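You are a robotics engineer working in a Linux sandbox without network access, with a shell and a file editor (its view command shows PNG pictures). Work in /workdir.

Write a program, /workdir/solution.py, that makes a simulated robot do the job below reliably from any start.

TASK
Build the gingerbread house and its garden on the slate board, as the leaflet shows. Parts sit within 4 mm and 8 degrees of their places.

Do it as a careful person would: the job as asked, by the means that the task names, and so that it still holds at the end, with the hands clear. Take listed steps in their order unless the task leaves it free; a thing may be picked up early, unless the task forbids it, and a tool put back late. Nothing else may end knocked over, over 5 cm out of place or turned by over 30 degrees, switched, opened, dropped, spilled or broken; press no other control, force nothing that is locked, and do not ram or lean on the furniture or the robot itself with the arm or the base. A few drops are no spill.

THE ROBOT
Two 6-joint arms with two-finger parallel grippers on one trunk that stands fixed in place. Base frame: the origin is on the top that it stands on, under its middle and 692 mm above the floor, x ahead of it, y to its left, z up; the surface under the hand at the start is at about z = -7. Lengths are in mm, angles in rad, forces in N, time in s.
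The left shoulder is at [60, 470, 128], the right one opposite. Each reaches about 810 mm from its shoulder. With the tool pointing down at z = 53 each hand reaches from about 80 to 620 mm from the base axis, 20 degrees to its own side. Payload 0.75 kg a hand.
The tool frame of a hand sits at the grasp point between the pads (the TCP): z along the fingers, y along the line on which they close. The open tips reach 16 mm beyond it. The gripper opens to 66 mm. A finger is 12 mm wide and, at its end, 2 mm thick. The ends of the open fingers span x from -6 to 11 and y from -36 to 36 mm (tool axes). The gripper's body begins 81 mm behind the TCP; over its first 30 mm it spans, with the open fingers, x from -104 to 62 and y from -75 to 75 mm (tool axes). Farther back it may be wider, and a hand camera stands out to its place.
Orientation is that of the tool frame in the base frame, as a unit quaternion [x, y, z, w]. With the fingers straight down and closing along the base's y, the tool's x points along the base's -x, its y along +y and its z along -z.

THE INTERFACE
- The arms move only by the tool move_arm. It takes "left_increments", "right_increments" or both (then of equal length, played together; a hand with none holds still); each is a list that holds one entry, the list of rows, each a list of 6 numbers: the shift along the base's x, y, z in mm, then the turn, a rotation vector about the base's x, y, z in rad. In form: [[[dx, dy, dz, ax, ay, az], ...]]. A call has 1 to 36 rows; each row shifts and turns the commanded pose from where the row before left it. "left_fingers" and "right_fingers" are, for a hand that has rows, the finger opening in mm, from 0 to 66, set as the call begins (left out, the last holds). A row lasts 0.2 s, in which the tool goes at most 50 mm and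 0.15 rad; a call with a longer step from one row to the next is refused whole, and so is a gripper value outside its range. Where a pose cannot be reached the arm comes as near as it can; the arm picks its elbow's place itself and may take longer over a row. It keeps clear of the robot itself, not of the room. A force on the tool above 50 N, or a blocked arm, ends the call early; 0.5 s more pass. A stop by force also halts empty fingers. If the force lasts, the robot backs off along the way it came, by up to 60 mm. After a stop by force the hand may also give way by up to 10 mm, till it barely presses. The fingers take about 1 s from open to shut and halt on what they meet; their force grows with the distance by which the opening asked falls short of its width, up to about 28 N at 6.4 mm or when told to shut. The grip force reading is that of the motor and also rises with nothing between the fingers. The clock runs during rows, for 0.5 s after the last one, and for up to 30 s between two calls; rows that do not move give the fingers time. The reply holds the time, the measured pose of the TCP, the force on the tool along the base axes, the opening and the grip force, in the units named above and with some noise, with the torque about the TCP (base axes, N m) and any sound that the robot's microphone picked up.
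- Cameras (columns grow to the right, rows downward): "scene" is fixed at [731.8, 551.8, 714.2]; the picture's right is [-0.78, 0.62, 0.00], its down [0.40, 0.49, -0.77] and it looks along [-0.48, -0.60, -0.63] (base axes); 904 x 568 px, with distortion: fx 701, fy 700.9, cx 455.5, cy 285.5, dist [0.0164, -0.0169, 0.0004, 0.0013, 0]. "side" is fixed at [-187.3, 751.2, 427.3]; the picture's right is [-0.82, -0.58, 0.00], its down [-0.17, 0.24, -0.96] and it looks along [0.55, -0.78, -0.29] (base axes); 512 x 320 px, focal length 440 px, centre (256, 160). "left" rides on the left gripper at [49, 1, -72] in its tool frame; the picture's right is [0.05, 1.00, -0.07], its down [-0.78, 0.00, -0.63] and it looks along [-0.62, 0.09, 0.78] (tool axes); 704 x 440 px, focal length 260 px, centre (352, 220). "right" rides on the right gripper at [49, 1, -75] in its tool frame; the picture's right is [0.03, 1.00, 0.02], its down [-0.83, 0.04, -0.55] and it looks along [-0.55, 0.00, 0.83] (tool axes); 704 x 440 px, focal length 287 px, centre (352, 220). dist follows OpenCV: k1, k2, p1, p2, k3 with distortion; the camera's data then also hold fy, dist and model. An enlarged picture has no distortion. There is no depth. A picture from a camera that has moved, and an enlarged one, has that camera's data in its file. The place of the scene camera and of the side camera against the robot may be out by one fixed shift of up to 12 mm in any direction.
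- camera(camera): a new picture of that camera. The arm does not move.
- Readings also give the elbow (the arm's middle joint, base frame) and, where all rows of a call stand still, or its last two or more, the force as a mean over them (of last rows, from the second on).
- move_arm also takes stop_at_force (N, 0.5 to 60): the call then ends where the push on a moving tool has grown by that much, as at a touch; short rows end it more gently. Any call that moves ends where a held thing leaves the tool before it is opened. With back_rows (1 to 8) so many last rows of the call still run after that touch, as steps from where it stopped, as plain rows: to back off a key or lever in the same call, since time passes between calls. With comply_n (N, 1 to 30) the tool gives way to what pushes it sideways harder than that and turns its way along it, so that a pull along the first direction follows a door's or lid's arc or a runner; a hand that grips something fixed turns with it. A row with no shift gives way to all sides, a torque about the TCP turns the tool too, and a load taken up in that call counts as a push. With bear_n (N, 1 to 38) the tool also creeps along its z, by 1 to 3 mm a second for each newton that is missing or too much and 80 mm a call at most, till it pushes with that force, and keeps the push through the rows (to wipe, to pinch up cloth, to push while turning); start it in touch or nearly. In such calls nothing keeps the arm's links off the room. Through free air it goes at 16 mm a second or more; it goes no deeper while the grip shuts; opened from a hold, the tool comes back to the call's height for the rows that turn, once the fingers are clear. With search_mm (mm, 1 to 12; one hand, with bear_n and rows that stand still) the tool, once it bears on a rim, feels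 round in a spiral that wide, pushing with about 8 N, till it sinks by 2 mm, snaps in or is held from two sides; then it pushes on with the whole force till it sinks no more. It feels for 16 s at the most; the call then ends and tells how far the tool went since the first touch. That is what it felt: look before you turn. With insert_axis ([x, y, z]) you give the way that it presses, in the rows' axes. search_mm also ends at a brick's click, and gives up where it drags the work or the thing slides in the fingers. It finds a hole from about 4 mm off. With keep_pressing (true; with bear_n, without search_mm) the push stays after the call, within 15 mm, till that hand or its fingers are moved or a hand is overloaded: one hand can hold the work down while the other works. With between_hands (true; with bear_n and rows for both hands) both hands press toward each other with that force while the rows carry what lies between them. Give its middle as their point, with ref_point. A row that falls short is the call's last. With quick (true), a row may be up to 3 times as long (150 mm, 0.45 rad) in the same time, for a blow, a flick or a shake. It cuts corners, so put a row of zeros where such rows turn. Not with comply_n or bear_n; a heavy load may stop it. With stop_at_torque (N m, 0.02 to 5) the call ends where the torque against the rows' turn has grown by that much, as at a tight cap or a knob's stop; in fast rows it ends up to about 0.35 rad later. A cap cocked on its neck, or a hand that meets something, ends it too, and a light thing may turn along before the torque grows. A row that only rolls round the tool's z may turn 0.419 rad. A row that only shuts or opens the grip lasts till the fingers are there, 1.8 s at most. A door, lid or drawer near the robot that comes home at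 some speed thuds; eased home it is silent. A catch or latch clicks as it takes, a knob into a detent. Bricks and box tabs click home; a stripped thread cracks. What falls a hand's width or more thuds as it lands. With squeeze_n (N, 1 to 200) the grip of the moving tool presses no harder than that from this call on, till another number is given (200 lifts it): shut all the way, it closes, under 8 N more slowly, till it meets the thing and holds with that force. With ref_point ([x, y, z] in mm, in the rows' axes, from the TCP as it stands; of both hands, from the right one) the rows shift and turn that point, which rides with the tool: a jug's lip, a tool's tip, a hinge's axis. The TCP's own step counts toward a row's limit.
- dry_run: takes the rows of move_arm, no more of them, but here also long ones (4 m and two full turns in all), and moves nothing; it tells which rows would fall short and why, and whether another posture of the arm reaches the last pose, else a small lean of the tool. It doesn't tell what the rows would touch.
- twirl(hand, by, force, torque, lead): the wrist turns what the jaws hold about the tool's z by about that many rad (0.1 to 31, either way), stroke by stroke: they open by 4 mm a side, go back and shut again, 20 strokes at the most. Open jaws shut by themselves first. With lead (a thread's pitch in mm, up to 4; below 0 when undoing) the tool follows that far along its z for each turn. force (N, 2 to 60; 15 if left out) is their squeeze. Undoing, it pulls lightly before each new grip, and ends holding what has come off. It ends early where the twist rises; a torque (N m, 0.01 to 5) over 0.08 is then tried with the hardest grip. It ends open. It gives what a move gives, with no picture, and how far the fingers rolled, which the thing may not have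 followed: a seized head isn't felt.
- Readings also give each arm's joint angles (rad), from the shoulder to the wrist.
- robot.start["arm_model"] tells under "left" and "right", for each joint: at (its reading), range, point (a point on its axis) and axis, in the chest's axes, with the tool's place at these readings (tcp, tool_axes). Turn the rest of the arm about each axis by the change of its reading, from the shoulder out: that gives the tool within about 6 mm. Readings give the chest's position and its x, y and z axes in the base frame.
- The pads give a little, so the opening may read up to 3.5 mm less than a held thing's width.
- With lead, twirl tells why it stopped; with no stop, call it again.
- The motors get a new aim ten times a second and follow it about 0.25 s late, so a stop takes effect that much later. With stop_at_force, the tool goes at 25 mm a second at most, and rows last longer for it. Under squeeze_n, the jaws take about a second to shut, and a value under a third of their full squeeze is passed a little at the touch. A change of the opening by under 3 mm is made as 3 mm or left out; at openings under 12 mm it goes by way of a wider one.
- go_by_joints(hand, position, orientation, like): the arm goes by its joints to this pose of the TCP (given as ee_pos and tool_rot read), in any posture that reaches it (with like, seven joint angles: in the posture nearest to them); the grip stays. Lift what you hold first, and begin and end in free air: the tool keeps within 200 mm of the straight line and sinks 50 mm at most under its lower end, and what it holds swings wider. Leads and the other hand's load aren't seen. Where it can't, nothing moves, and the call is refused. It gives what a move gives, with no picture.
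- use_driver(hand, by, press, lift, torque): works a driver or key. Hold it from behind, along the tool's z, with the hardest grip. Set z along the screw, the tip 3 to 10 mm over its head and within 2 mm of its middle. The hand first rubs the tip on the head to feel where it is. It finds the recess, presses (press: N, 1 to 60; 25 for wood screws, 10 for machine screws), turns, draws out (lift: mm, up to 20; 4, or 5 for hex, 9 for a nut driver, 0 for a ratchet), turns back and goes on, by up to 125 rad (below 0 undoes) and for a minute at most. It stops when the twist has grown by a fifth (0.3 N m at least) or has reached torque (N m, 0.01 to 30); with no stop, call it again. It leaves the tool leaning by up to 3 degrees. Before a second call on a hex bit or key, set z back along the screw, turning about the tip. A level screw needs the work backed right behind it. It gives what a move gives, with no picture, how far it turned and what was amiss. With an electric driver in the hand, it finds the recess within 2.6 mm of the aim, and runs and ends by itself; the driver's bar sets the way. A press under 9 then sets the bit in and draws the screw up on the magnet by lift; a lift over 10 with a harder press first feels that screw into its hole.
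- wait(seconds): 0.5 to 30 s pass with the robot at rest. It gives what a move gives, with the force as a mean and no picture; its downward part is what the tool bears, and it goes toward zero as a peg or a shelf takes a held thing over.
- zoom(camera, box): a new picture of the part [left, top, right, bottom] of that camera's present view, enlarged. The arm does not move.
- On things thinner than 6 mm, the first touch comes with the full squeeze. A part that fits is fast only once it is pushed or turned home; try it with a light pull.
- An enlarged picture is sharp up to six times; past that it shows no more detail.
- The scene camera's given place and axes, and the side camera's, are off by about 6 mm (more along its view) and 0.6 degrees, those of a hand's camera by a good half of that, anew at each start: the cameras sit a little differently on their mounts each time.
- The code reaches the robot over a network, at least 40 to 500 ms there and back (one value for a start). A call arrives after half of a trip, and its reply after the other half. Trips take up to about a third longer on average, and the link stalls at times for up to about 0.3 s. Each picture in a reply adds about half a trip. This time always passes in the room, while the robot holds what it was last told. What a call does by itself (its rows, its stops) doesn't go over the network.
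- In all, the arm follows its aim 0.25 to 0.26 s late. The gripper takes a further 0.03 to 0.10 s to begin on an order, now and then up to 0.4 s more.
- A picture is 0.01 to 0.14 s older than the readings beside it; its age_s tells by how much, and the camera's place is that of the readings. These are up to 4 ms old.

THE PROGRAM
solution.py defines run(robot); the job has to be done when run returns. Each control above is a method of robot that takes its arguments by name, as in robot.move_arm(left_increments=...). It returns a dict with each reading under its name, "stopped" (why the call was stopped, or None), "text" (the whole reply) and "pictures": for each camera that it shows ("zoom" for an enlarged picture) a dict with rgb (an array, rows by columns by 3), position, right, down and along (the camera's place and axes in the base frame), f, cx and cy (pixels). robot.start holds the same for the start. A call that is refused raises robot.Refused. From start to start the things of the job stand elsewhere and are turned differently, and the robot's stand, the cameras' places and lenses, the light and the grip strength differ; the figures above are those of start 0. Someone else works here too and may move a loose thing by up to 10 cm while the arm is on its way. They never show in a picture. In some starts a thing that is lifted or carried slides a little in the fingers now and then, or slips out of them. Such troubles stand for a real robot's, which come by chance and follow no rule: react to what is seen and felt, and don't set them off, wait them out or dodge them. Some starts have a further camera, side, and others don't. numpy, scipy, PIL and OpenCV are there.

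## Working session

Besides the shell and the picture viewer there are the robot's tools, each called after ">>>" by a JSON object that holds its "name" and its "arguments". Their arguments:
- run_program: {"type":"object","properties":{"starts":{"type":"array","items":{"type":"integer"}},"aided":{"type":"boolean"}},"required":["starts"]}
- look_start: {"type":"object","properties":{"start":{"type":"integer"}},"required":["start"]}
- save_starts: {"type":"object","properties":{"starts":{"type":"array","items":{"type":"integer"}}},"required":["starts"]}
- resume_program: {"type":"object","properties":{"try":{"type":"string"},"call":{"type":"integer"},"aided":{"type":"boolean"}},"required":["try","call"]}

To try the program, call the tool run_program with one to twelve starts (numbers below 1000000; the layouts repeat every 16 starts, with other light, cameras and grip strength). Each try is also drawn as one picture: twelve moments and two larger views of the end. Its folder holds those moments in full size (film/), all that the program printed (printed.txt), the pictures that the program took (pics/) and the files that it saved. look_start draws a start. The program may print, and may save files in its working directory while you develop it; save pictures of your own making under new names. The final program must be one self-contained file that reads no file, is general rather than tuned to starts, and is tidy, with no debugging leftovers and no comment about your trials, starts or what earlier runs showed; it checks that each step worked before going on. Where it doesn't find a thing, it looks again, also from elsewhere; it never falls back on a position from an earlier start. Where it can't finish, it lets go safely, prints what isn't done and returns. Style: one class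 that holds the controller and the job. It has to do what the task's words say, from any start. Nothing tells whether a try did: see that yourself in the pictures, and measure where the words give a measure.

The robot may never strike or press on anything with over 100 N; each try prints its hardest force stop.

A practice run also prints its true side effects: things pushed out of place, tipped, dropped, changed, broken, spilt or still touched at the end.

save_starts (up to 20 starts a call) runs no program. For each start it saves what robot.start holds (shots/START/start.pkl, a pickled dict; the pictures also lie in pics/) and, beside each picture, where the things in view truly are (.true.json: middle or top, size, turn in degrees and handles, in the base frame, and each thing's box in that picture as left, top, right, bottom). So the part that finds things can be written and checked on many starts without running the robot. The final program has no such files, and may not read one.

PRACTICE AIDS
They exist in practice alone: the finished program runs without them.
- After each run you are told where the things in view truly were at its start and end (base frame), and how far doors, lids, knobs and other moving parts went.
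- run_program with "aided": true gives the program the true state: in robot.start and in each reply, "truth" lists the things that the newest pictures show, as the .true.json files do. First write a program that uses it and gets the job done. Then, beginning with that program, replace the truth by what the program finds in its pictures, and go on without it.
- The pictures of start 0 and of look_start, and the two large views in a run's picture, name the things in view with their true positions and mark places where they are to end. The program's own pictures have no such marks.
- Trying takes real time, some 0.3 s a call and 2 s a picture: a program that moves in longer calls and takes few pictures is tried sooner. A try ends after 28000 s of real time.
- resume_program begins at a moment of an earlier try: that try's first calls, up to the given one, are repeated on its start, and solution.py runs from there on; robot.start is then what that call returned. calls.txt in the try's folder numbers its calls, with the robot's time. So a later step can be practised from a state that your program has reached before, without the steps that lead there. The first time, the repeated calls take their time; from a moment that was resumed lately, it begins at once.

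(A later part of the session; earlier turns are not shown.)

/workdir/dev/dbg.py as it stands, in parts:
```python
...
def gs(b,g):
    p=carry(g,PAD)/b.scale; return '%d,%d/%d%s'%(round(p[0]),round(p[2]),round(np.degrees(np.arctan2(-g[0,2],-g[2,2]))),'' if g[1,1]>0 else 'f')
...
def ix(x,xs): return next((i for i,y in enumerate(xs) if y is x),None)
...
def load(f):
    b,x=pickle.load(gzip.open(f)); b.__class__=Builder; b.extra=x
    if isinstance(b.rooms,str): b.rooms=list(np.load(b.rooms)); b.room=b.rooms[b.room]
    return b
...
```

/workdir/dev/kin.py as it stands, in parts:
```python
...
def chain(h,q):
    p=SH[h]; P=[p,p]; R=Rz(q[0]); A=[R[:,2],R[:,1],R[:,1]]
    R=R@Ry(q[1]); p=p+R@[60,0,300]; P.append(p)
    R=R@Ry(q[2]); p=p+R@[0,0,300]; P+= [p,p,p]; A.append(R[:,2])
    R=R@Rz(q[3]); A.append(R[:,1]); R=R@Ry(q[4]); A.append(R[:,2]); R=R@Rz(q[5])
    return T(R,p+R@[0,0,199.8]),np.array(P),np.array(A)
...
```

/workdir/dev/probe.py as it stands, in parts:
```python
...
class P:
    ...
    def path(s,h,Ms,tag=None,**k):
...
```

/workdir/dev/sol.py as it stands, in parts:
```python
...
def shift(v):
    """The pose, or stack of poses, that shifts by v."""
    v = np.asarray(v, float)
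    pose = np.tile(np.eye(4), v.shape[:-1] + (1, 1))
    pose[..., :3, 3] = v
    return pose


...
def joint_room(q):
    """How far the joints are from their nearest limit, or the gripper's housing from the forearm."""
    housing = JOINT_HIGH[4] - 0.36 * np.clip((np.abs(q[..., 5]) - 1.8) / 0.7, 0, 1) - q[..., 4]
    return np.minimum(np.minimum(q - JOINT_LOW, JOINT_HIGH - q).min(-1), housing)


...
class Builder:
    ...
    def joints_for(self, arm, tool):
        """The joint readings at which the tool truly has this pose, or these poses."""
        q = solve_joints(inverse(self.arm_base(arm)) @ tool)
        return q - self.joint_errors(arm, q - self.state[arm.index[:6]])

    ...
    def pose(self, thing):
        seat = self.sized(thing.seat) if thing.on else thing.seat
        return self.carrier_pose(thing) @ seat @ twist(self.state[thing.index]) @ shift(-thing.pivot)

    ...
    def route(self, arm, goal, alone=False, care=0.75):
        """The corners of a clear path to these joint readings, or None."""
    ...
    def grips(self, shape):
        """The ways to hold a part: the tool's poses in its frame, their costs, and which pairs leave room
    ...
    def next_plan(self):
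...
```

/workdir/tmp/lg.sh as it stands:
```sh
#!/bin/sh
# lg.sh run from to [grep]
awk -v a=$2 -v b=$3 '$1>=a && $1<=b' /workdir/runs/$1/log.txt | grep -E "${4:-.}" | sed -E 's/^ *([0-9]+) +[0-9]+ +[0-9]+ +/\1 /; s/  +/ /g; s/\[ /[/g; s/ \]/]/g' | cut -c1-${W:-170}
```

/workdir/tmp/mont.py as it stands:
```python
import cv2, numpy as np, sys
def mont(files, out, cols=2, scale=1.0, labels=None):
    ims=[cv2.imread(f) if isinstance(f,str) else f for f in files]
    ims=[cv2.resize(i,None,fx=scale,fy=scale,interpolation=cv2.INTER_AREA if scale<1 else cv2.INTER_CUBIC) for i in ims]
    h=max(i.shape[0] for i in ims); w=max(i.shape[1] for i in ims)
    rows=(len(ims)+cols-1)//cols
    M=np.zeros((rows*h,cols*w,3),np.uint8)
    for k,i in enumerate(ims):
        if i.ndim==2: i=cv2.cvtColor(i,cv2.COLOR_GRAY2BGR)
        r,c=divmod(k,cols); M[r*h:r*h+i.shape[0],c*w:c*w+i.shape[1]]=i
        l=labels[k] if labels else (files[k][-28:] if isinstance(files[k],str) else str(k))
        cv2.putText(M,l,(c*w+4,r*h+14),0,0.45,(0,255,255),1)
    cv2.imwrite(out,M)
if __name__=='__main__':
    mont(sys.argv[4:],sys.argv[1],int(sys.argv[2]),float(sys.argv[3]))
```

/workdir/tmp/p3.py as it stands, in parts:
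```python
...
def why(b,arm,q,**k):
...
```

View /workdir/tmp/m.png

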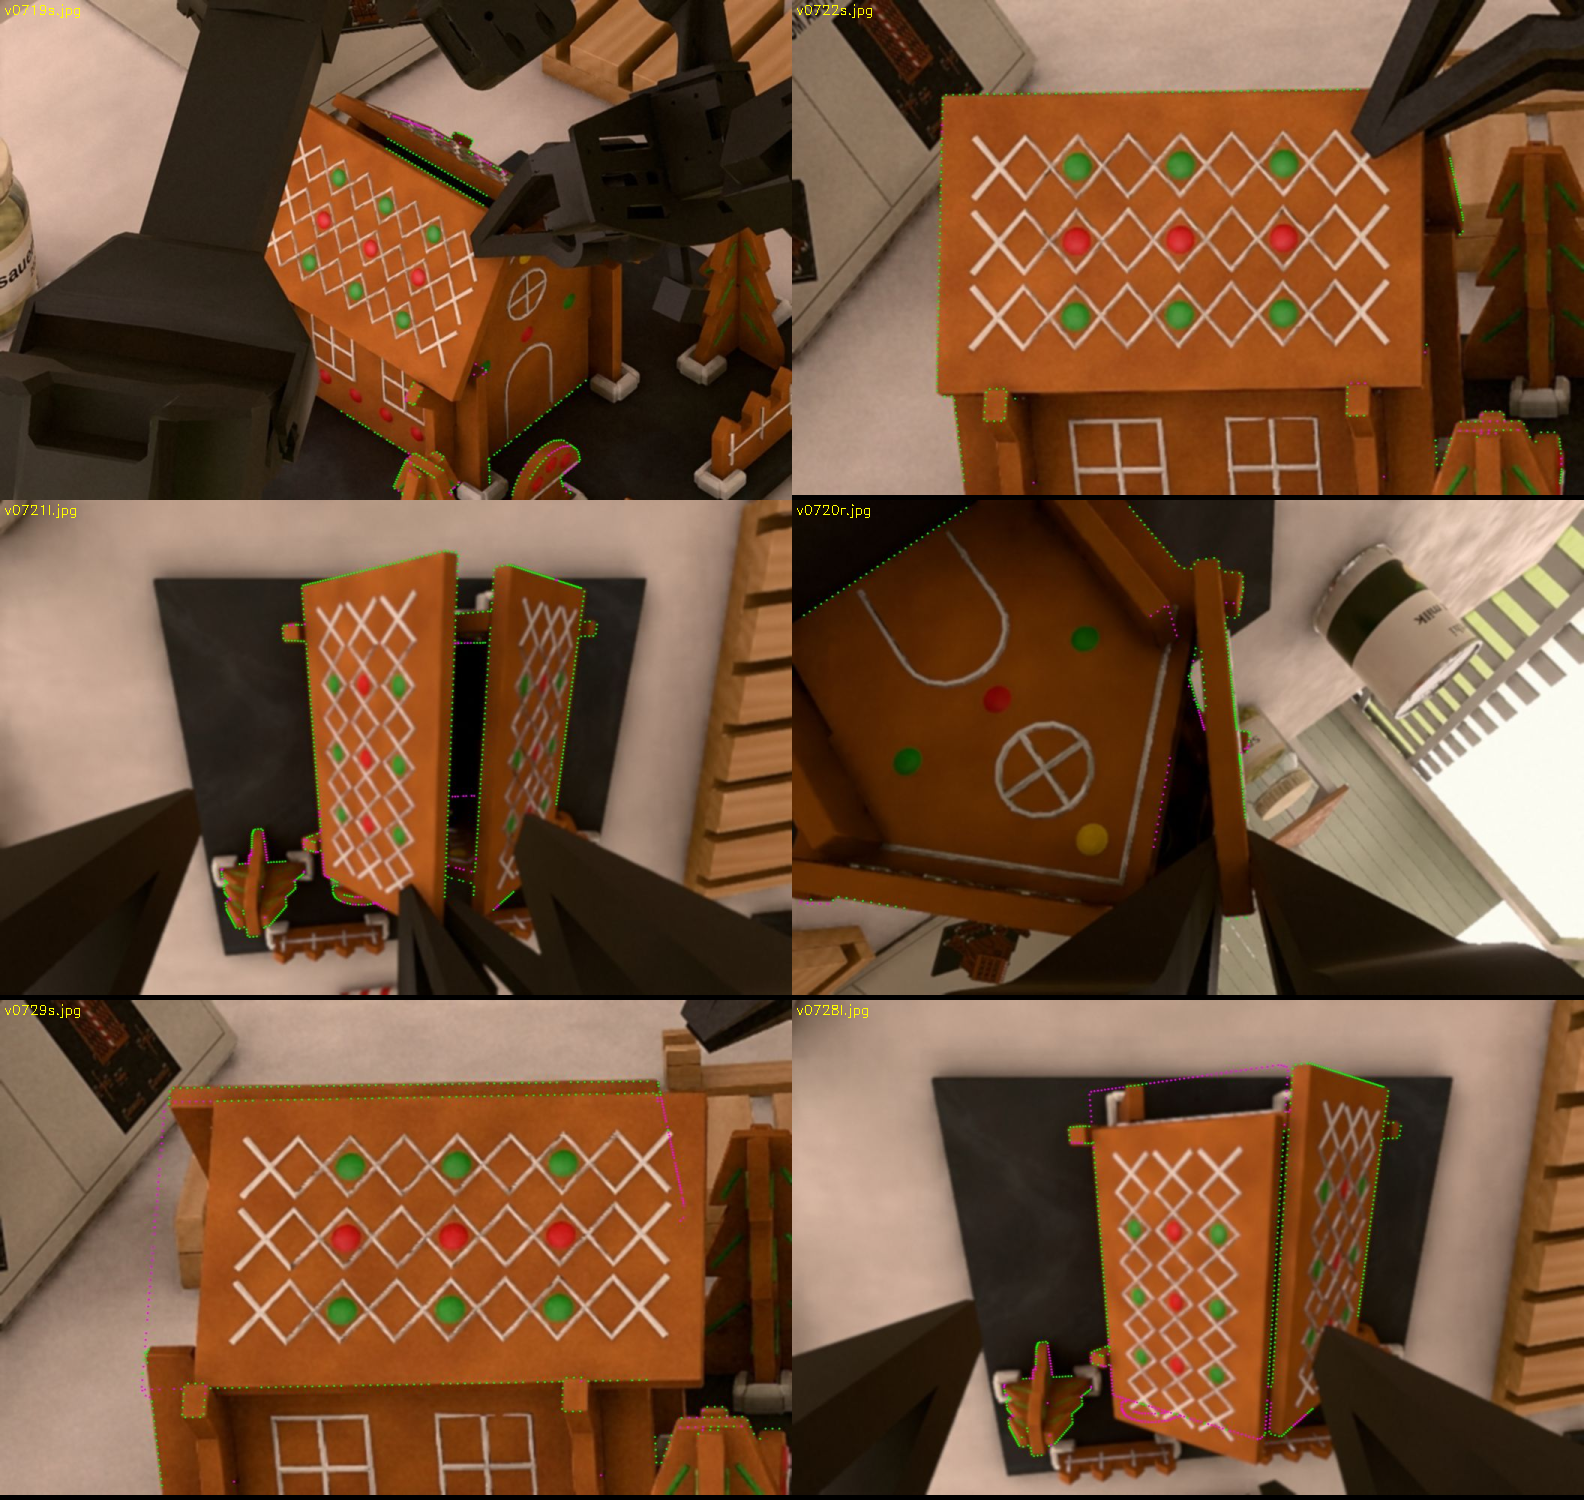

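```bash
cd /workdir && tmp/lg.sh 020_start131 180 215; echo; tmp/lg.sh 020_start128 458 474; echo;  tmp/lg.sh 020_start130 512 572; tmp/lg.sh 020_start130 727 733; cat tmp/p3.py
```

```text
181 JUMP toadstool [0.9 0.6 2.4 -1.2 -0.1 1.7]
181 fuse sc83 ri86 le87 si86 | lo*:363/0.93/9.4 bo:511/0.92/0.1 to:234/0.64/2.7 fe:557/0.85/0.0
182 set_down r [-2. -2.2 -1.4] left [0.2 0.9 -1. 0.1 0.4 0.5] P -10.3
183 set_down r [0.2 0.9 -8.] left [0.8 0.5 1.7 0. -0.2 0.] P -1.1
184 set_down r [0.8 0.5 -4.3] left [0.2 0. 1.4 -0.1 -0.2 0.1] P -0.1
188 fuse sc85 ri89 le73 si90 | lo*:436/0.94/0.8 bo:461/0.89/0.1 to:236/0.67/0.1 fe:557/0.80/0.1
189 pressure_after r [0.8 0.5 -3.5] left [-0.3 0.1 0.8 0.1 0. -0.2] P 0.8
190 pressure_after r [-0.3 0.1 -1.5] left [-0.7 -0.8 -1.8 -0.1 0.1 -0.1] P 0.1
191 pressure_after r [-0.7 -0.8 -4.1] left [0.4 -1.2 1.3 0.1 0.1 -0.3] P -0.2
192 pressure_after r [0.4 -1.2 -1.5] left [-0. -1.1 -1.3 0. 0.1 -0.3] P -4.8
196 fuse sc82 ri90 le85 si88 | lo*:357/0.93/0.7 bo:438/0.91/0.3 to:233/0.69/0.2 fe:540/0.86/0.2
197 set_fingers right 1 gap 14.3
198 withdraw r [-0. -2.2 7.7] left [0.4 -0.8 -1.1 -0. 0.3 -0.4] P -9.1
199 withdraw r [0.4 -10.2 31.5] left [-0.4 -1.3 0.2 0.2 -0. -0.4] P -8.8
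203 fuse sc86 ri86 le86 si88 | bo:475/0.92/0.2 to:283/0.70/0.2 fe:567/0.85/0.1 lo:495/0.94/0.5
203 DONE lower tree half [-0. -0.1 0.4 -0.1 0.1 0.6] misfit 0.10
203 PLAN lower tree half -> lower 0.7 room 0 r-10,66/-40f end 0 0
204 travel right 11 gap 14.3 q [0.83 0.05 1.93 -0.53 0.99 0.66]
205 set_fingers right 1 gap 65.8
206 fuse ri88 | na:62/0.92/0.4 lo:108/0.91/0.2 up:71/0.82/0.4
207 set_fingers right 1 gap 18.2
207 TOLD Trouble: no clear way for the right arm
207 PLAN lower tree half -> lower 0.7 room 0 r-11,43/-40 end 0 0
208 travel right 6 gap 18.2 q [1.05 0.3 1.67 -0.69 1.39 1.31]
209 set_fingers right 1 gap 66.1
210 fuse ri88 | na:50/0.84/0.1 lo:107/0.94/0.2 up:108/0.85/0.2
211 set_fingers right 1 gap 18.5
211 TOLD Trouble: no clear way for the right arm
211 PLAN lower tree half -> lower 0.8 room 0 r10,66/-40f end 0 0
212 travel right 6 gap 18.5 q [0.9 0.4 1.48 -0.54 1.48 0.81]
213 set_fingers right 1 gap 65.5
214 fuse ri86 | na:34/0.85/0.1 lo:116/0.92/0.2 up:84/0.80/0.2
215 set_fingers right 1 gap 18.5
215 TOLD Trouble: no clear way for the right arm
215 PLAN lower tree half -> lower 1.1 room 0 r-10,66/-40f end 0 0

460 fuse sc88 ri90 le76 si79 | bo:464/0.97/0.1 lo:80/0.75/0.1 up:172/0.92/0.1 to:242/0.66/0.1 si:697/0.82/0.5
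460 DONE side wall [0.2 -0.2 0.4 0.1 0.1 -0.1] misfit 0.13
460 PLAN side wall -> side 1.7 room 0 l63,66/40f end 0 0
461 travel left 9 gap 14.0 q [-0.79 0.16 1.61 0.17 1.72 2.35]
462 set_fingers left 1 gap 65.5
463 fuse le74 | wi:40/0.95/0.4 ro:181/0.72/0.6 si:165/0.79/0.4 ga:110/0.67/0.6
464 set_fingers left 1 gap 17.7
465 travel left 16 gap 17.7 q [0.22 -0.27 2.44 -0.81 1.26 2.07]
466 JUMP side wall [34.4 1.7 1.2 1.2 -0.2 0.]
466 fuse le57 | wi:75/0.56/0.8 ro:51/0.59/0.6 si:141/0.61/34.3 ga:58/0.50/0.8
466 TOLD Trouble: the side wall has been moved
467 back_off l [-0. 4. 4.5] left [0.7 1.1 0.3 0.4 -0.3 0.4] P -10.3
467 PLAN side wall -> side 1.9 room 0 l-63,66/-40f end 0 0
468 travel left 9 gap 17.7 q [-0.09 0.18 1.74 -0.32 1.74 2.33]
469 set_fingers left 1 gap 65.5
470 fuse le62 | wi:89/0.48/0.3 ro:85/0.61/0.2 si:169/0.30/0.2 ga:103/0.85/0.2
471 travel left 6 gap 65.5 q [-0.34 0.35 1.41 -0.08 2. 1.95]
472 JUMP side wall [-33.6 0. -0.5 1.2 -0.2 -0.5]
472 fuse le79 | wi:144/0.69/0.2 ro:128/0.76/0.2 si:163/0.85/33.7 ga:142/0.87/0.2
473 set_fingers left 1 gap 18.4
474 travel left 17 gap 18.4 q [-1.03 0.45 1.51 0.25 1.83 0.46]

515 fuse sc97 ri77 le92 si95 | si*:589/0.91/0.5 bo:345/0.95/0.2 lo:117/0.97/0.3 up:95/0.99/0.2
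516 pressure_after r [0.6 -0.8 -3.4] left [-1.7 -2. -1.3 -0.2 0.5 -0.3] P 1.2
517 pressure_after r [-1.7 -2. -3.7] left [-2. -2.9 -2.7 -0.7 0.5 -0.1] P 2.7
518 pressure_after r [-2. -2.9 -2.7] left [-0.7 -2.6 -1.7 -0.6 0. -0.1] P -0.5
519 pressure_after r [-0.7 -2.6 -4.] left [-1.4 -1.8 -2.4 -0.6 0.4 0.1] P 3.0
520 pressure_after r [-1.4 -1.8 -2.4] left [-1.1 -1.4 -1.5 -0.4 0.4 -0.1] P 1.8
521 pressure_after r [-1.1 -1.4 -2.] left [-1.1 -1.4 -2. -0.4 0.4 -0.1] P 2.5
522 pressure_after r [-1.1 -1.4 -2.] left [-1.1 -1.4 -2. -0.4 0.4 -0.1] P 2.7
526 fuse sc96 ri81 le90 si94 | si*:567/0.91/1.4 bo:365/0.93/0.1 lo:119/0.97/0.1 up:92/0.96/0.1
527 pressure_after r [-0.8 -0.8 -1.4] left [-0.7 -0.7 -1.4 -0.4 0.4 -0.3] P 2.9
528 pressure_after r [-0.7 -0.7 -4.4] left [-0.6 -0.5 -2.4 -0.4 0.4 -0.1] P 5.0
529 pressure_after r [-0.6 -0.5 -2.4] left [-0.9 -0.8 -2.5 -0.5 0.5 -0.1] P 4.2
533 fuse sc97 ri81 le91 si92 | si*:576/0.91/2.2 bo:382/0.95/0.1 lo:121/0.95/0.0 up:97/0.94/0.0
534 pressure_after r [-0.7 -0.2 -0.2] left [-0.4 -1.4 -1.8 -0.5 0.2 -0.1] P 2.5
535 pressure_after r [-0.4 -1.4 -4.1] left [-1.1 -1.8 -3. -0.7 0.4 -0.] P 6.3
536 pressure_after r [-1.1 -1.8 -3.] left [-0.6 -1.7 -2.6 -0.5 0.2 -0.2] P 4.0
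540 fuse sc97 ri80 le91 si93 | si*:571/0.91/2.0 bo:390/0.95/0.0 lo:121/0.95/0.0 up:96/0.94/0.0
540 TOLD Trouble: the side wall did not go all the way down
541 back_off r [0. 0. 6.] left [0.4 0.6 1.6 0.4 -0.1 0.1] P -9.7
542 back_off r [0.4 0.6 15.6] left [0.8 0.7 1.7 0.3 -0.1 -0.2] P -9.4
543 back_off r [0.8 0.7 26.7] left [0.6 -0.4 1.1 0.2 -0.2 -0.4] P -9.6
543 PLAN side wall -> side 0.5 room 0 r-34,64/-10 end 0 0
544 travel right 3 gap 5.9 q [1.02 0.04 1.96 0.01 0.93 -0.17]
545 travel left 9 gap 66.0 q [-1.59 0.29 1.71 1.12 0.71 2.85]
549 fuse sc98 ri78 le96 si94 | si*:608/0.91/0.3 bo:417/0.97/0.0 lo:123/0.93/0.0 up:150/0.99/0.0
550 set_down r [0.4 0.5 -8.3] left [0.2 -1.2 -0.6 -0.3 -0. 0.3] P 0.0
551 set_down r [0.2 -1.2 -7.6] left [-1.4 -0.6 -0.7 0.1 0.1 0.2] P -0.7
552 set_down r [-1.4 -0.6 -6.7] left [-0.3 -1.1 -0.4 -0.3 -0.1 0.2] P -0.8
556 fuse sc98 ri75 le94 si96 | si*:662/0.92/0.7 bo:384/0.95/0.1 lo:123/0.96/0.1 up:129/0.99/0.1
557 pressure_after r [-0.1 -0.8 -5.1] left [-0.5 -0.7 -0.6 -0.2 0.1 -0.] P -0.1
558 pressure_after r [-0.5 -0.7 -2.9] left [0. 0.3 0.6 0. -0.1 -0.] P -0.4
559 pressure_after r [0. 0.3 -1.8] left [-0.1 0.1 0. -0. -0.1 -0.] P -0.8
560 pressure_after r [-0.1 0.1 -2.8] left [-0.2 0. -0.4 -0.1 -0. 0.] P 1.3
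564 fuse sc98 ri84 le95 si95 | si*:621/0.94/0.2 bo:431/0.96/0.1 lo:131/0.96/0.0 up:133/1.00/0.1
565 set_fingers right 1 gap 13.9
566 withdraw r [-0.5 -1.4 7.9] left [0.1 0.5 2. 0.3 -0. -0.1] P -9.9
567 withdraw r [-2. -5.4 35.4] left [-0.2 0.6 0.1 0.2 -0.3 0.1] P -10.1
571 fuse sc98 ri75 le96 si94 | bo:452/0.96/0.1 lo:120/0.95/0.1 up:122/0.99/0.0 si:785/0.90/0.4
571 DONE side wall [-0.2 0.2 0.2 0.4 0.1 0.1] misfit 0.08
571 PLAN gable -> gable 0.0 room 0 r0,112/-10 end 0 0
572 travel right 12 gap 13.9 q [1.05 0.14 2.01 -0.89 1.6 -0.01]
727 fuse sc81 ri67 le93 si78 | to:22/0.91/0.1 lo:65/0.85/0.1 up:132/0.95/0.1 si:210/0.56/0.0 ga:237/0.92/0.1 ga:312/0.67/0.1 ro:622/0.89/1.2
727 DONE roof panel [-0.9 -0.9 0.1 -0.1 -0.1 0.1] misfit 0.31
727 PLAN roof panel -> roof 2.1 room 0 r-30,80/-20f end 1 14
728 travel right 9 gap 14.3 q [0.98 -0.06 2.23 -0.97 1.26 0.45]
729 set_fingers right 1 gap 65.4
730 fuse ri93 | wi:112/1.00/0.7 ro:205/0.91/0.9
731 set_fingers right 1 gap 18.0
731 TOLD Trouble: no clear way for the right arm
731 PLAN roof panel -> roof 2.2 room 0 r0,80/30 end 1 14
732 travel right 5 gap 18.0 q [0.77 -0.12 2.12 -0.74 1.16 0.29]
733 set_fingers right 1 gap 65.4
import sys; sys.path.insert(0,'/workdir/dev')
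from dbg import *
np.set_printoptions(precision=2)
def why(b,arm,q,**k):
    things,room=b.things,b.room; out={}
    b.room=room*0+99
    for t in things:
        if t.arm: continue
        out[t.kind]=min(out.get(t.kind,99),b.clearance(arm,q[None],spared=[x for x in things if x is not t],alone=True)[0])
    out['self']=b.clearance(arm,q[None],spared=things,alone=True)[0]; out['other']=b.clearance(arm,q[None],spared=things)[0]
    b.room=room; out['room']=b.clearance(arm,q[None],spared=things,alone=True)[0]
    return {k:round(float(v),1) for k,v in out.items() if v<min(30,out['self']) or k=='self'}
if __name__=='__main__':
  for run,n,side in (('015_start119',51,0),('015_start119',211,1),('015_start115',213,1),('015_start116',630,1)):
    b=state(run,n); a=b.arms[side]; print(run,n,a.q,joint_room(a.q),a.gap,why(b,a,a.q))
    goal=b.high_postures(a,20); goal=goal[b.clearance(a,goal)>30][:4]
    print([None if (r:=b.route(a,g,alone=True)) is None else len(r) for g in goal])
```

```bash
cd /workdir
cat > tmp/p5.py <<'E'
import sys; sys.path[:0]=['/workdir/dev','/workdir/tmp']
from p3 import *
for run,n0,n in (('020_start131',203,207),('020_start130',727,731)):
    b0=load(f'/workdir/runs/{run}/st_{n0:04d}_plan.gz'); p=b0.next_plan()
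    b=load(f'/workdir/runs/{run}/st_{n:04d}_trouble.gz')
    part=b.parts[ix(p.part,b0.parts)]; arm=b.arms[ix(p.chain[0][0],b0.arms)]; g=b.grips(part.shape).poses[p.chain[0][1]]
    goal=b.joints_for(arm,b.pose(part)@g@shift(-STANDOFF*Z))
    print(run,gs(b,g),'from',arm.q,joint_room(arm.q),why(b,arm,arm.q),'\n to',goal,joint_room(goal),why(b,arm,goal))
    print([None if (r:=b.route(arm,goal,alone=True)) is None else len(r) for _ in range(4)])
    for back in (0,20,42,60,80,100,130):
        for up in (0,30,70):
            q=b.joints_for(arm,shift(up*Z)@b.pose(part)@g@shift(-back*Z)); print(back,up,q,'%.2f'%joint_room(q),why(b,arm,q))
E
python3 tmp/p5.py
```

```text
020_start131 -10,66/-40f from [ 0.83  0.05  1.93 -0.54  0.99  0.67] 0.6990000000000001 {'upper tree half': 17.6, 'self': 38.0} 
 to [0.14 0.27 1.77 0.73 1.16 1.29] 0.90246501965298 {'leaflet': 21.9, 'lower tree half': 23.7, 'self': 38.0}
[None, None, None, None]
0 0 [0.21 0.32 1.81 0.77 1.06 1.27] 0.81 {'leaflet': 19.2, 'lower tree half': 6.2, 'upper tree half': 14.0, 'self': 38.0}
0 30 [0.21 0.28 1.77 0.74 1.12 1.34] 0.87 {'leaflet': 25.0, 'lower tree half': 7.3, 'upper tree half': 23.6, 'self': 38.0}
0 70 [0.21 0.22 1.7  0.71 1.21 1.42] 0.87 {'leaflet': -7.7, 'self': 38.0}
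20 0 [0.18 0.3  1.79 0.75 1.11 1.28] 0.86 {'leaflet': 23.5, 'lower tree half': 7.3, 'upper tree half': 22.8, 'self': 38.0}
20 30 [0.18 0.25 1.75 0.73 1.17 1.35] 0.90 {'leaflet': 1.6, 'lower tree half': 23.7, 'self': 38.0}
20 70 [0.18 0.2  1.67 0.7  1.26 1.43] 0.85 {'leaflet': 4.2, 'self': 38.0}
42 0 [0.14 0.27 1.77 0.73 1.16 1.29] 0.90 {'leaflet': 21.9, 'lower tree half': 23.7, 'self': 38.0}
42 30 [0.14 0.23 1.72 0.71 1.23 1.36] 0.88 {'leaflet': 16.5, 'self': 38.0}
42 70 [0.14 0.19 1.64 0.69 1.32 1.44] 0.82 {'leaflet': 19.0, 'self': 38.0}
60 0 [0.11 0.25 1.75 0.72 1.21 1.3 ] 0.90 {'leaflet': 0.9, 'self': 38.0}
60 30 [0.11 0.21 1.69 0.7  1.28 1.37] 0.86 {'leaflet': -5.4, 'self': 38.0}
60 70 [0.11 0.18 1.6  0.68 1.37 1.45] 0.77 {'leaflet': 7.3, 'self': 38.0}
80 0 [0.08 0.23 1.72 0.7  1.27 1.31] 0.87 {'leaflet': 14.8, 'self': 38.0}
80 30 [0.08 0.2  1.66 0.69 1.33 1.37] 0.81 {'leaflet': 7.8, 'self': 38.0}
80 70 [0.08 0.17 1.56 0.68 1.43 1.46] 0.71 {'leaflet': 13.3, 'self': 38.0}
100 0 [0.05 0.21 1.69 0.69 1.32 1.32] 0.82 {'leaflet': -6.3, 'self': 38.0}
100 30 [0.05 0.19 1.62 0.68 1.39 1.38] 0.75 {'leaflet': 20.1, 'self': 38.0}
100 70 [0.05 0.16 1.52 0.67 1.49 1.46] 0.65 {'leaflet': 23.1, 'self': 38.0}
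130 0 [0.   0.2  1.63 0.67 1.41 1.33] 0.73 {'leaflet': 14.5, 'self': 38.0}
130 30 [0.   0.18 1.56 0.67 1.48 1.4 ] 0.66 {'leaflet': 17.0, 'self': 38.0}
130 70 [0.   0.16 1.44 0.67 1.58 1.48] 0.56 {'leaflet': 9.7, 'self': 38.0}
020_start130 -30,80/-20f from [ 0.98 -0.06  2.23 -0.97  1.26  0.45] 0.589 {'self': 38.0} 
 to [-0.06  0.21  1.67  0.32  1.28  1.41] 0.8565511994309358 {'leaflet': 13.8, 'roof panel': 24.0, 'self': 38.0}
[None, None, None, None]
0 0 [-0.03  0.25  1.75  0.34  1.15  1.4 ] 0.90 {'leaflet': 25.3, 'roof panel': 6.1, 'self': 38.0}
0 30 [-0.03  0.21  1.69  0.33  1.24  1.44] 0.86 {'leaflet': 6.3, 'roof panel': 15.2, 'self': 38.0}
0 70 [-0.03  0.18  1.61  0.32  1.35  1.48] 0.79 {'leaflet': 1.8, 'self': 38.0}
20 0 [-0.05  0.23  1.71  0.33  1.21  1.41] 0.88 {'leaflet': -3.6, 'roof panel': 6.9, 'self': 38.0}
20 30 [-0.05  0.2   1.65  0.32  1.3   1.44] 0.84 {'leaflet': 22.8, 'self': 38.0}
20 70 [-0.05  0.17  1.56  0.31  1.42  1.49] 0.72 {'leaflet': 17.8, 'self': 38.0}
42 0 [-0.06  0.21  1.67  0.32  1.28  1.41] 0.86 {'leaflet': 13.8, 'roof panel': 24.0, 'self': 38.0}
42 30 [-0.06  0.18  1.6   0.31  1.37  1.45] 0.77 {'leaflet': 0.2, 'self': 38.0}
42 70 [-0.06  0.16  1.49  0.31  1.49  1.49] 0.65 {'leaflet': 8.4, 'self': 38.0}
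60 0 [-0.08  0.19  1.63  0.32  1.33  1.42] 0.81 {'leaflet': 22.2, 'self': 38.0}
60 30 [-0.08  0.17  1.56  0.31  1.42  1.45] 0.72 {'leaflet': 14.8, 'self': 38.0}
60 70 [-0.08  0.16  1.44  0.31  1.54  1.5 ] 0.60 {'leaflet': 16.1, 'self': 38.0}
80 0 [-0.1   0.18  1.58  0.31  1.39  1.42] 0.75 {'leaflet': 4.2, 'self': 38.0}
80 30 [-0.1   0.17  1.5   0.31  1.48  1.46] 0.66 {'leaflet': 3.7, 'self': 38.0}
80 70 [-0.09  0.16  1.37  0.31  1.61  1.5 ] 0.53 {'leaflet': 14.6, 'self': 38.0}
100 0 [-0.11  0.18  1.53  0.31  1.46  1.43] 0.68 {'leaflet': 20.1, 'self': 38.0, 'room': 27.2}
100 30 [-0.11  0.17  1.44  0.31  1.55  1.46] 0.59 {'leaflet': 12.9, 'self': 38.0}
100 70 [-0.11  0.17  1.3   0.31  1.68  1.51] 0.46 {'self': 38.0}
130 0 [-0.14  0.17  1.44  0.31  1.55  1.44] 0.59 {'leaflet': 17.5, 'self': 38.0, 'room': 29.2}
130 30 [-0.14  0.17  1.33  0.31  1.65  1.47] 0.49 {'leaflet': 21.0, 'self': 38.0}
130 70 [-0.14  0.19  1.17  0.32  1.78  1.52] 0.36 {'self': 38.0}
```

```bash
cd /workdir/runs && python3 ../tmp/mont.py /workdir/tmp/m.png 2 0.75 020_start128/v0463l.jpg 020_start128/v0466l.jpg 020_start133/v0468l.jpg $(ls 020_start128/v052[89]l.jpg); cd ..; tmp/lg.sh 020_start133 463 484;  tmp/lg.sh 020_start128 510 531; cat src/30_image.py | sed -n 1,100p
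```

```text
463 fuse sc87 ri88 le84 si81 | bo:285/0.96/0.1 lo:90/0.89/0.2 up:219/0.91/0.2 si:689/0.79/0.4
463 DONE side wall [0. 0.2 0.3 0.4 0. 0.] misfit 0.08
463 PLAN gable -> gable 0.3 room 0 l0,112/30f end 0 0
464 travel left 12 gap 65.7 q [-0.55 0.54 1.06 -0.12 1.91 2.15]
465 fuse le80 | wi:97/0.55/0.4 ga:187/0.86/0.1 ga:111/0.95/0.2
466 set_fingers left 1 gap 17.9
467 travel left 10 gap 17.9 q [-0.42 -0.07 1.97 -0.57 1.14 1.51]
468 JUMP gable [-20.5 2. 0.4 -0.2 0.1 -1.3]
468 fuse le79 | wi:37/0.76/0.2 ga:119/0.66/20.5 ga:95/0.99/0.2
469 grasp l [-8.1 -24.8 -7.8] left [0. -1.5 -0.8 0.3 0.1 -0.] P 0.1
470 grasp l [-2.1 -13.4 -21.6] left [0.1 -1.5 -0.3 0.3 -0.3 -0.4] P 0.5
471 settle l [-0.6 -5.4 -7.2] left [0.1 -0.2 -0.4 -0.2 -0. -0.] P -0.2
472 set_fingers left 1 gap 6.2
473 set_fingers left 1 gap 6.2
474 grasp l [0. 0. 6.] left [-0.3 -0.2 2.1 -0.2 0.2 -0.2] P -10.0
475 grasp l [-0.3 -0.2 31.8] left [-0.9 -0.3 1. -0.2 0.3 -0.2] P -10.3
476 make_way right 16 gap 14.0 q [0.9 -0.39 1.71 -0.07 1.29 2.3]
477 travel left 11 gap 6.1 q [-1.16 0.52 0.93 -0.06 1.16 0.1]
478 travel right 13 gap 14.0 q [1.03 -0.36 2.13 0.07 0.83 0.81]
479 set_fingers right 1 gap 65.9
483 JUMP gable * [20.1 0.8 0.1 -0.3 0.2 0.5]
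483 fuse sc89 ri82 le85 si81 | ga*:601/0.82/20.0 bo:427/0.96/0.1 to:194/0.87/0.1 lo:148/0.90/0.1 lo:84/0.81/0.1 up:273/0.92/0.1 up:216/0.95/0.1 si:537/0.78/0.1 si:686/0.7
484 set_down l [2.3 -18.2 -9.5] left [0.9 0.4 3.2 0. -0.1 -0.3] P 0.0
510 fuse sc81 ri95 le82 si77 | bo:331/0.94/0.3 lo:5/1.00/0.3 up:83/0.89/0.4 si:724/0.81/0.9
510 DONE side wall [0.7 -0.3 0.5 0.2 -0. 0.1] misfit 0.24
510 PLAN gable -> gable 0.2 room 0 l0,112/30f end 0 0
512 travel left 41 gap 14.3 q [-0.13 0.7 1.07 -0.65 2.07 -1.71]
513 set_fingers left 1 gap 66.0
514 fuse le65 | wi:94/0.52/1.3 ga:193/0.60/0.8 ro:78/0.96/1.0
515 set_fingers left 1 gap 17.7
516 travel left 26 gap 17.7 q [-0.15 -0.09 2. -0.63 1.22 1.52]
517 fuse le83 | wi:73/0.95/0.6 ga:73/0.70/0.8 ro:146/0.86/0.5
518 grasp l [-4.6 -2.3 -8.8] left [0.3 0.6 -1.5 -0.1 0.2 0.2] P -8.9
519 grasp l [0.4 -11.4 -22.3] left [-0.7 -0.5 -0.6 -0.1 0.2 0.] P -1.2
520 settle l [-0.7 -4.5 -7.5] left [0.2 -0.4 -0. 0. -0.2 -0.1] P 0.7
521 set_fingers left 1 gap 6.0
522 set_fingers left 1 gap 6.0
523 grasp l [0. 0. 6.] left [1. -0.7 2.5 -0.2 -0. 0.1] P -9.3
524 grasp l [1. -0.7 32.] left [0.8 -1.7 0.9 -0.4 -0. 0.3] P -9.5
525 travel left 14 gap 6.0 q [-1.04 0.45 1.05 -0.33 1.21 0.51]
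526 travel right 17 gap 66.0 q [0.41 0.53 1.1 0.83 1.82 -2.33]
530 JUMP gable * [-2.2 -0.8 -14.6 0.1 -0.9 0.]
530 fuse sc88 ri87 le78 si82 | ga*:548/0.84/14.7 bo:563/0.98/0.2 lo:178/0.88/0.2 lo:89/0.85/0.2 up:408/0.93/0.1 up:188/0.89/0.2 to:192/0.64/0.2 si:569/0.78/0.1 si:736/0.8
531 set_down l [-1.2 5. 6.8] left [3. 0.7 -0.5 0.1 -0.3 0.1] P -8.8
# ------------------------------------------------------------------------------------------- pictures

WARMER, COOLER, BRIGHTER, DARKER, UNLIKE, LIT, NO_CUE = range(7)  # how the inside of an outline stands out
CUES = np.full((6, 6), NO_CUE)  # by the stuff inside and the stuff behind
CUES[GINGER, [TABLE, WOOD, CLIP, SLATE]] = CUES[WOOD, [TABLE, CLIP, SLATE]] = WARMER
CUES[CLIP, GINGER], CUES[CLIP, SLATE], CUES[SLATE, TABLE], CUES[SUGAR, :SUGAR] = COOLER, BRIGHTER, DARKER, UNLIKE


def camera_pose(data):
    pose = shift(data["position"])
    pose[:3, :3] = Rotation.from_matrix(np.array([data["right"], data["down"], data["along"]]).T).as_matrix()
    return pose


def tones(rgb):
    """The warmth, lightness and redness of colours, each in units of a clear contrast."""
    red, green, blue = np.moveaxis(np.log(rgb + 8), -1, 0)
    lightness = np.log(rgb[..., 0] + rgb[..., 1] + rgb[..., 2] + 45)
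    return np.stack([(red - blue) / 0.9 + (red - green) / 0.22, lightness / 0.45, (red + blue - 2 * green) / 0.4], -1)


def project(picture, points):
    """The pixels and the depths of points in the base frame."""
    local = carry(inverse(picture.pose), points)
    return local[..., :2] / np.maximum(local[..., 2:], 1) * picture.f + picture.centre, local[..., 2]


def in_frame(picture, pixels, depth, rim=5):
    return (depth > 15) & (pixels >= rim).all(-1) & (pixels < picture.size - 1 - rim).all(-1)


def pick(image, pixels):
    """The image's values at the nearest pixels."""
    columns = np.clip(pixels[..., 0] + 0.5, 0, image.shape[1] - 1).astype(np.int32)
    rows = np.clip(pixels[..., 1] + 0.5, 0, image.shape[0] - 1).astype(np.int32)
    return image[rows, columns]


def edge_candidates(picture, pixels, normals, cues, reach):
    """Looks along each normal for edges: their offsets in pixels, and how well each fits the cue."""
    offsets = np.arange(-np.ceil(reach) - 3, np.ceil(reach) + 3.1, 0.5)
    profile = 0
    for aside in (-1.5, 0, 1.5):
        at = (pixels + aside * normals[:, ::-1] * (-1, 1))[:, None] + offsets[:, None] * normals[:, None]
        profile = profile + cv2.remap(picture.rgb, at.astype(np.float32), None, cv2.INTER_LINEAR,
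                                      borderMode=cv2.BORDER_REPLICATE) / 3
    slope = length(profile[:, 7:-3] - profile[:, 3:-7])
    before, here, after = slope[:, :-2], slope[:, 1:-1], slope[:, 2:]
    peak = (here > before) & (here >= after)
    where = offsets[6:-6] + 0.25 * peak * (before - after) / np.minimum(before - 2 * here + after, -1e-6)
    shades = tones(profile)
    warm, lit, red = np.moveaxis(shades[:, 2:-10] - shades[:, 10:-2], -1, 0)
    sugar = np.maximum(red, lit)
    fit = np.choose(cues[:, None], [warm, -warm, lit + np.minimum(warm + 1.5, 0), -lit, sugar, 2 * lit])
    return where, np.clip(fit, 0, 1) ** 2 * peak * np.clip(here / 9, 0, 1)


def contrast(picture, inner, outer, cues):
    """How well the colours at pairs of pixels inside and outside an outline fit its cues, up to 1."""
    warm, lit, red = np.moveaxis(pick(picture.tones, inner) - pick(picture.tones, outer), -1, 0)
    fit = warm * np.array([1, -1, 0, 0, 0, 0])[cues] + lit * np.array([0, 0, 1, -1, 0, 1.3])[cues]
    if (cues == UNLIKE).any():
        fit = np.where(cues == UNLIKE, np.maximum(red, lit), fit)
    return np.clip(fit, -0.3, 1)


def balanced(picture):
    """The picture's colours as multiples of the pale table top's."""
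    few = picture.rgb[::6, ::6].reshape(-1, 3)
    darkest = few.min(1)
    return (picture.rgb + 8) / (np.median(few[darkest > 0.6 * np.percentile(darkest, 92)], axis=0) + 8)


def brownness(picture, least):
    """From 0 to 1: how surely each pixel is brown by at least that much."""
    red, green, blue = np.moveaxis(np.log(balanced(picture)), -1, 0)
    return np.clip(np.minimum((red - blue - least) / 0.15 + 0.5, (green - blue) / 0.1), 0, 1) * (red > green)


def stripiness(picture):
    """From 0 to 1: how surely each pixel lies among red stripes with white ones between them."""
    red, green, blue = np.moveaxis(np.log(balanced(picture)), -1, 0)
    is_red = ((red - green > 0.3) & (green - blue < 0.8 * (red - green)) & (red > -0.9)).astype(np.uint8)
    is_white = (np.minimum(green, blue) > -0.5) & (cv2.morphologyEx(is_red, cv2.MORPH_CLOSE, np.ones((19, 19))) > is_red)
    shares = [cv2.GaussianBlur(mask.astype(np.float32), (0, 0), 3) for mask in (is_red, is_white)]
    return np.clip(np.minimum(*shares) / 0.1, 0, 1)


def bare_patches(picture):
    """Labels the wide, smooth patches that have about the table's colour; all else gets 0."""
    colour = np.log(cv2.GaussianBlur(balanced(picture), (0, 0), 0.7))
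    red, green, blue = np.moveaxis(colour, -1, 0)
    slope = np.hypot(cv2.Sobel(colour, -1, 1, 0), cv2.Sobel(colour, -1, 0, 1)).max(-1) / 8
    slack = 0.07 + 0.25 * np.maximum(-green, 0)
    plain = (np.abs(red - green) < slack) & (np.abs(blue - green) < slack) & (green > -0.9) & (green < 0.4)
    plain = cv2.erode((plain & (slope < 0.028)).astype(np.uint8), np.ones((5, 5)))
    _, labels, stats, _ = cv2.connectedComponentsWithStats(plain, connectivity=4)
    return ndimage.maximum_filter(labels * (stats[labels, cv2.CC_STAT_AREA] > 2500), 7)
```

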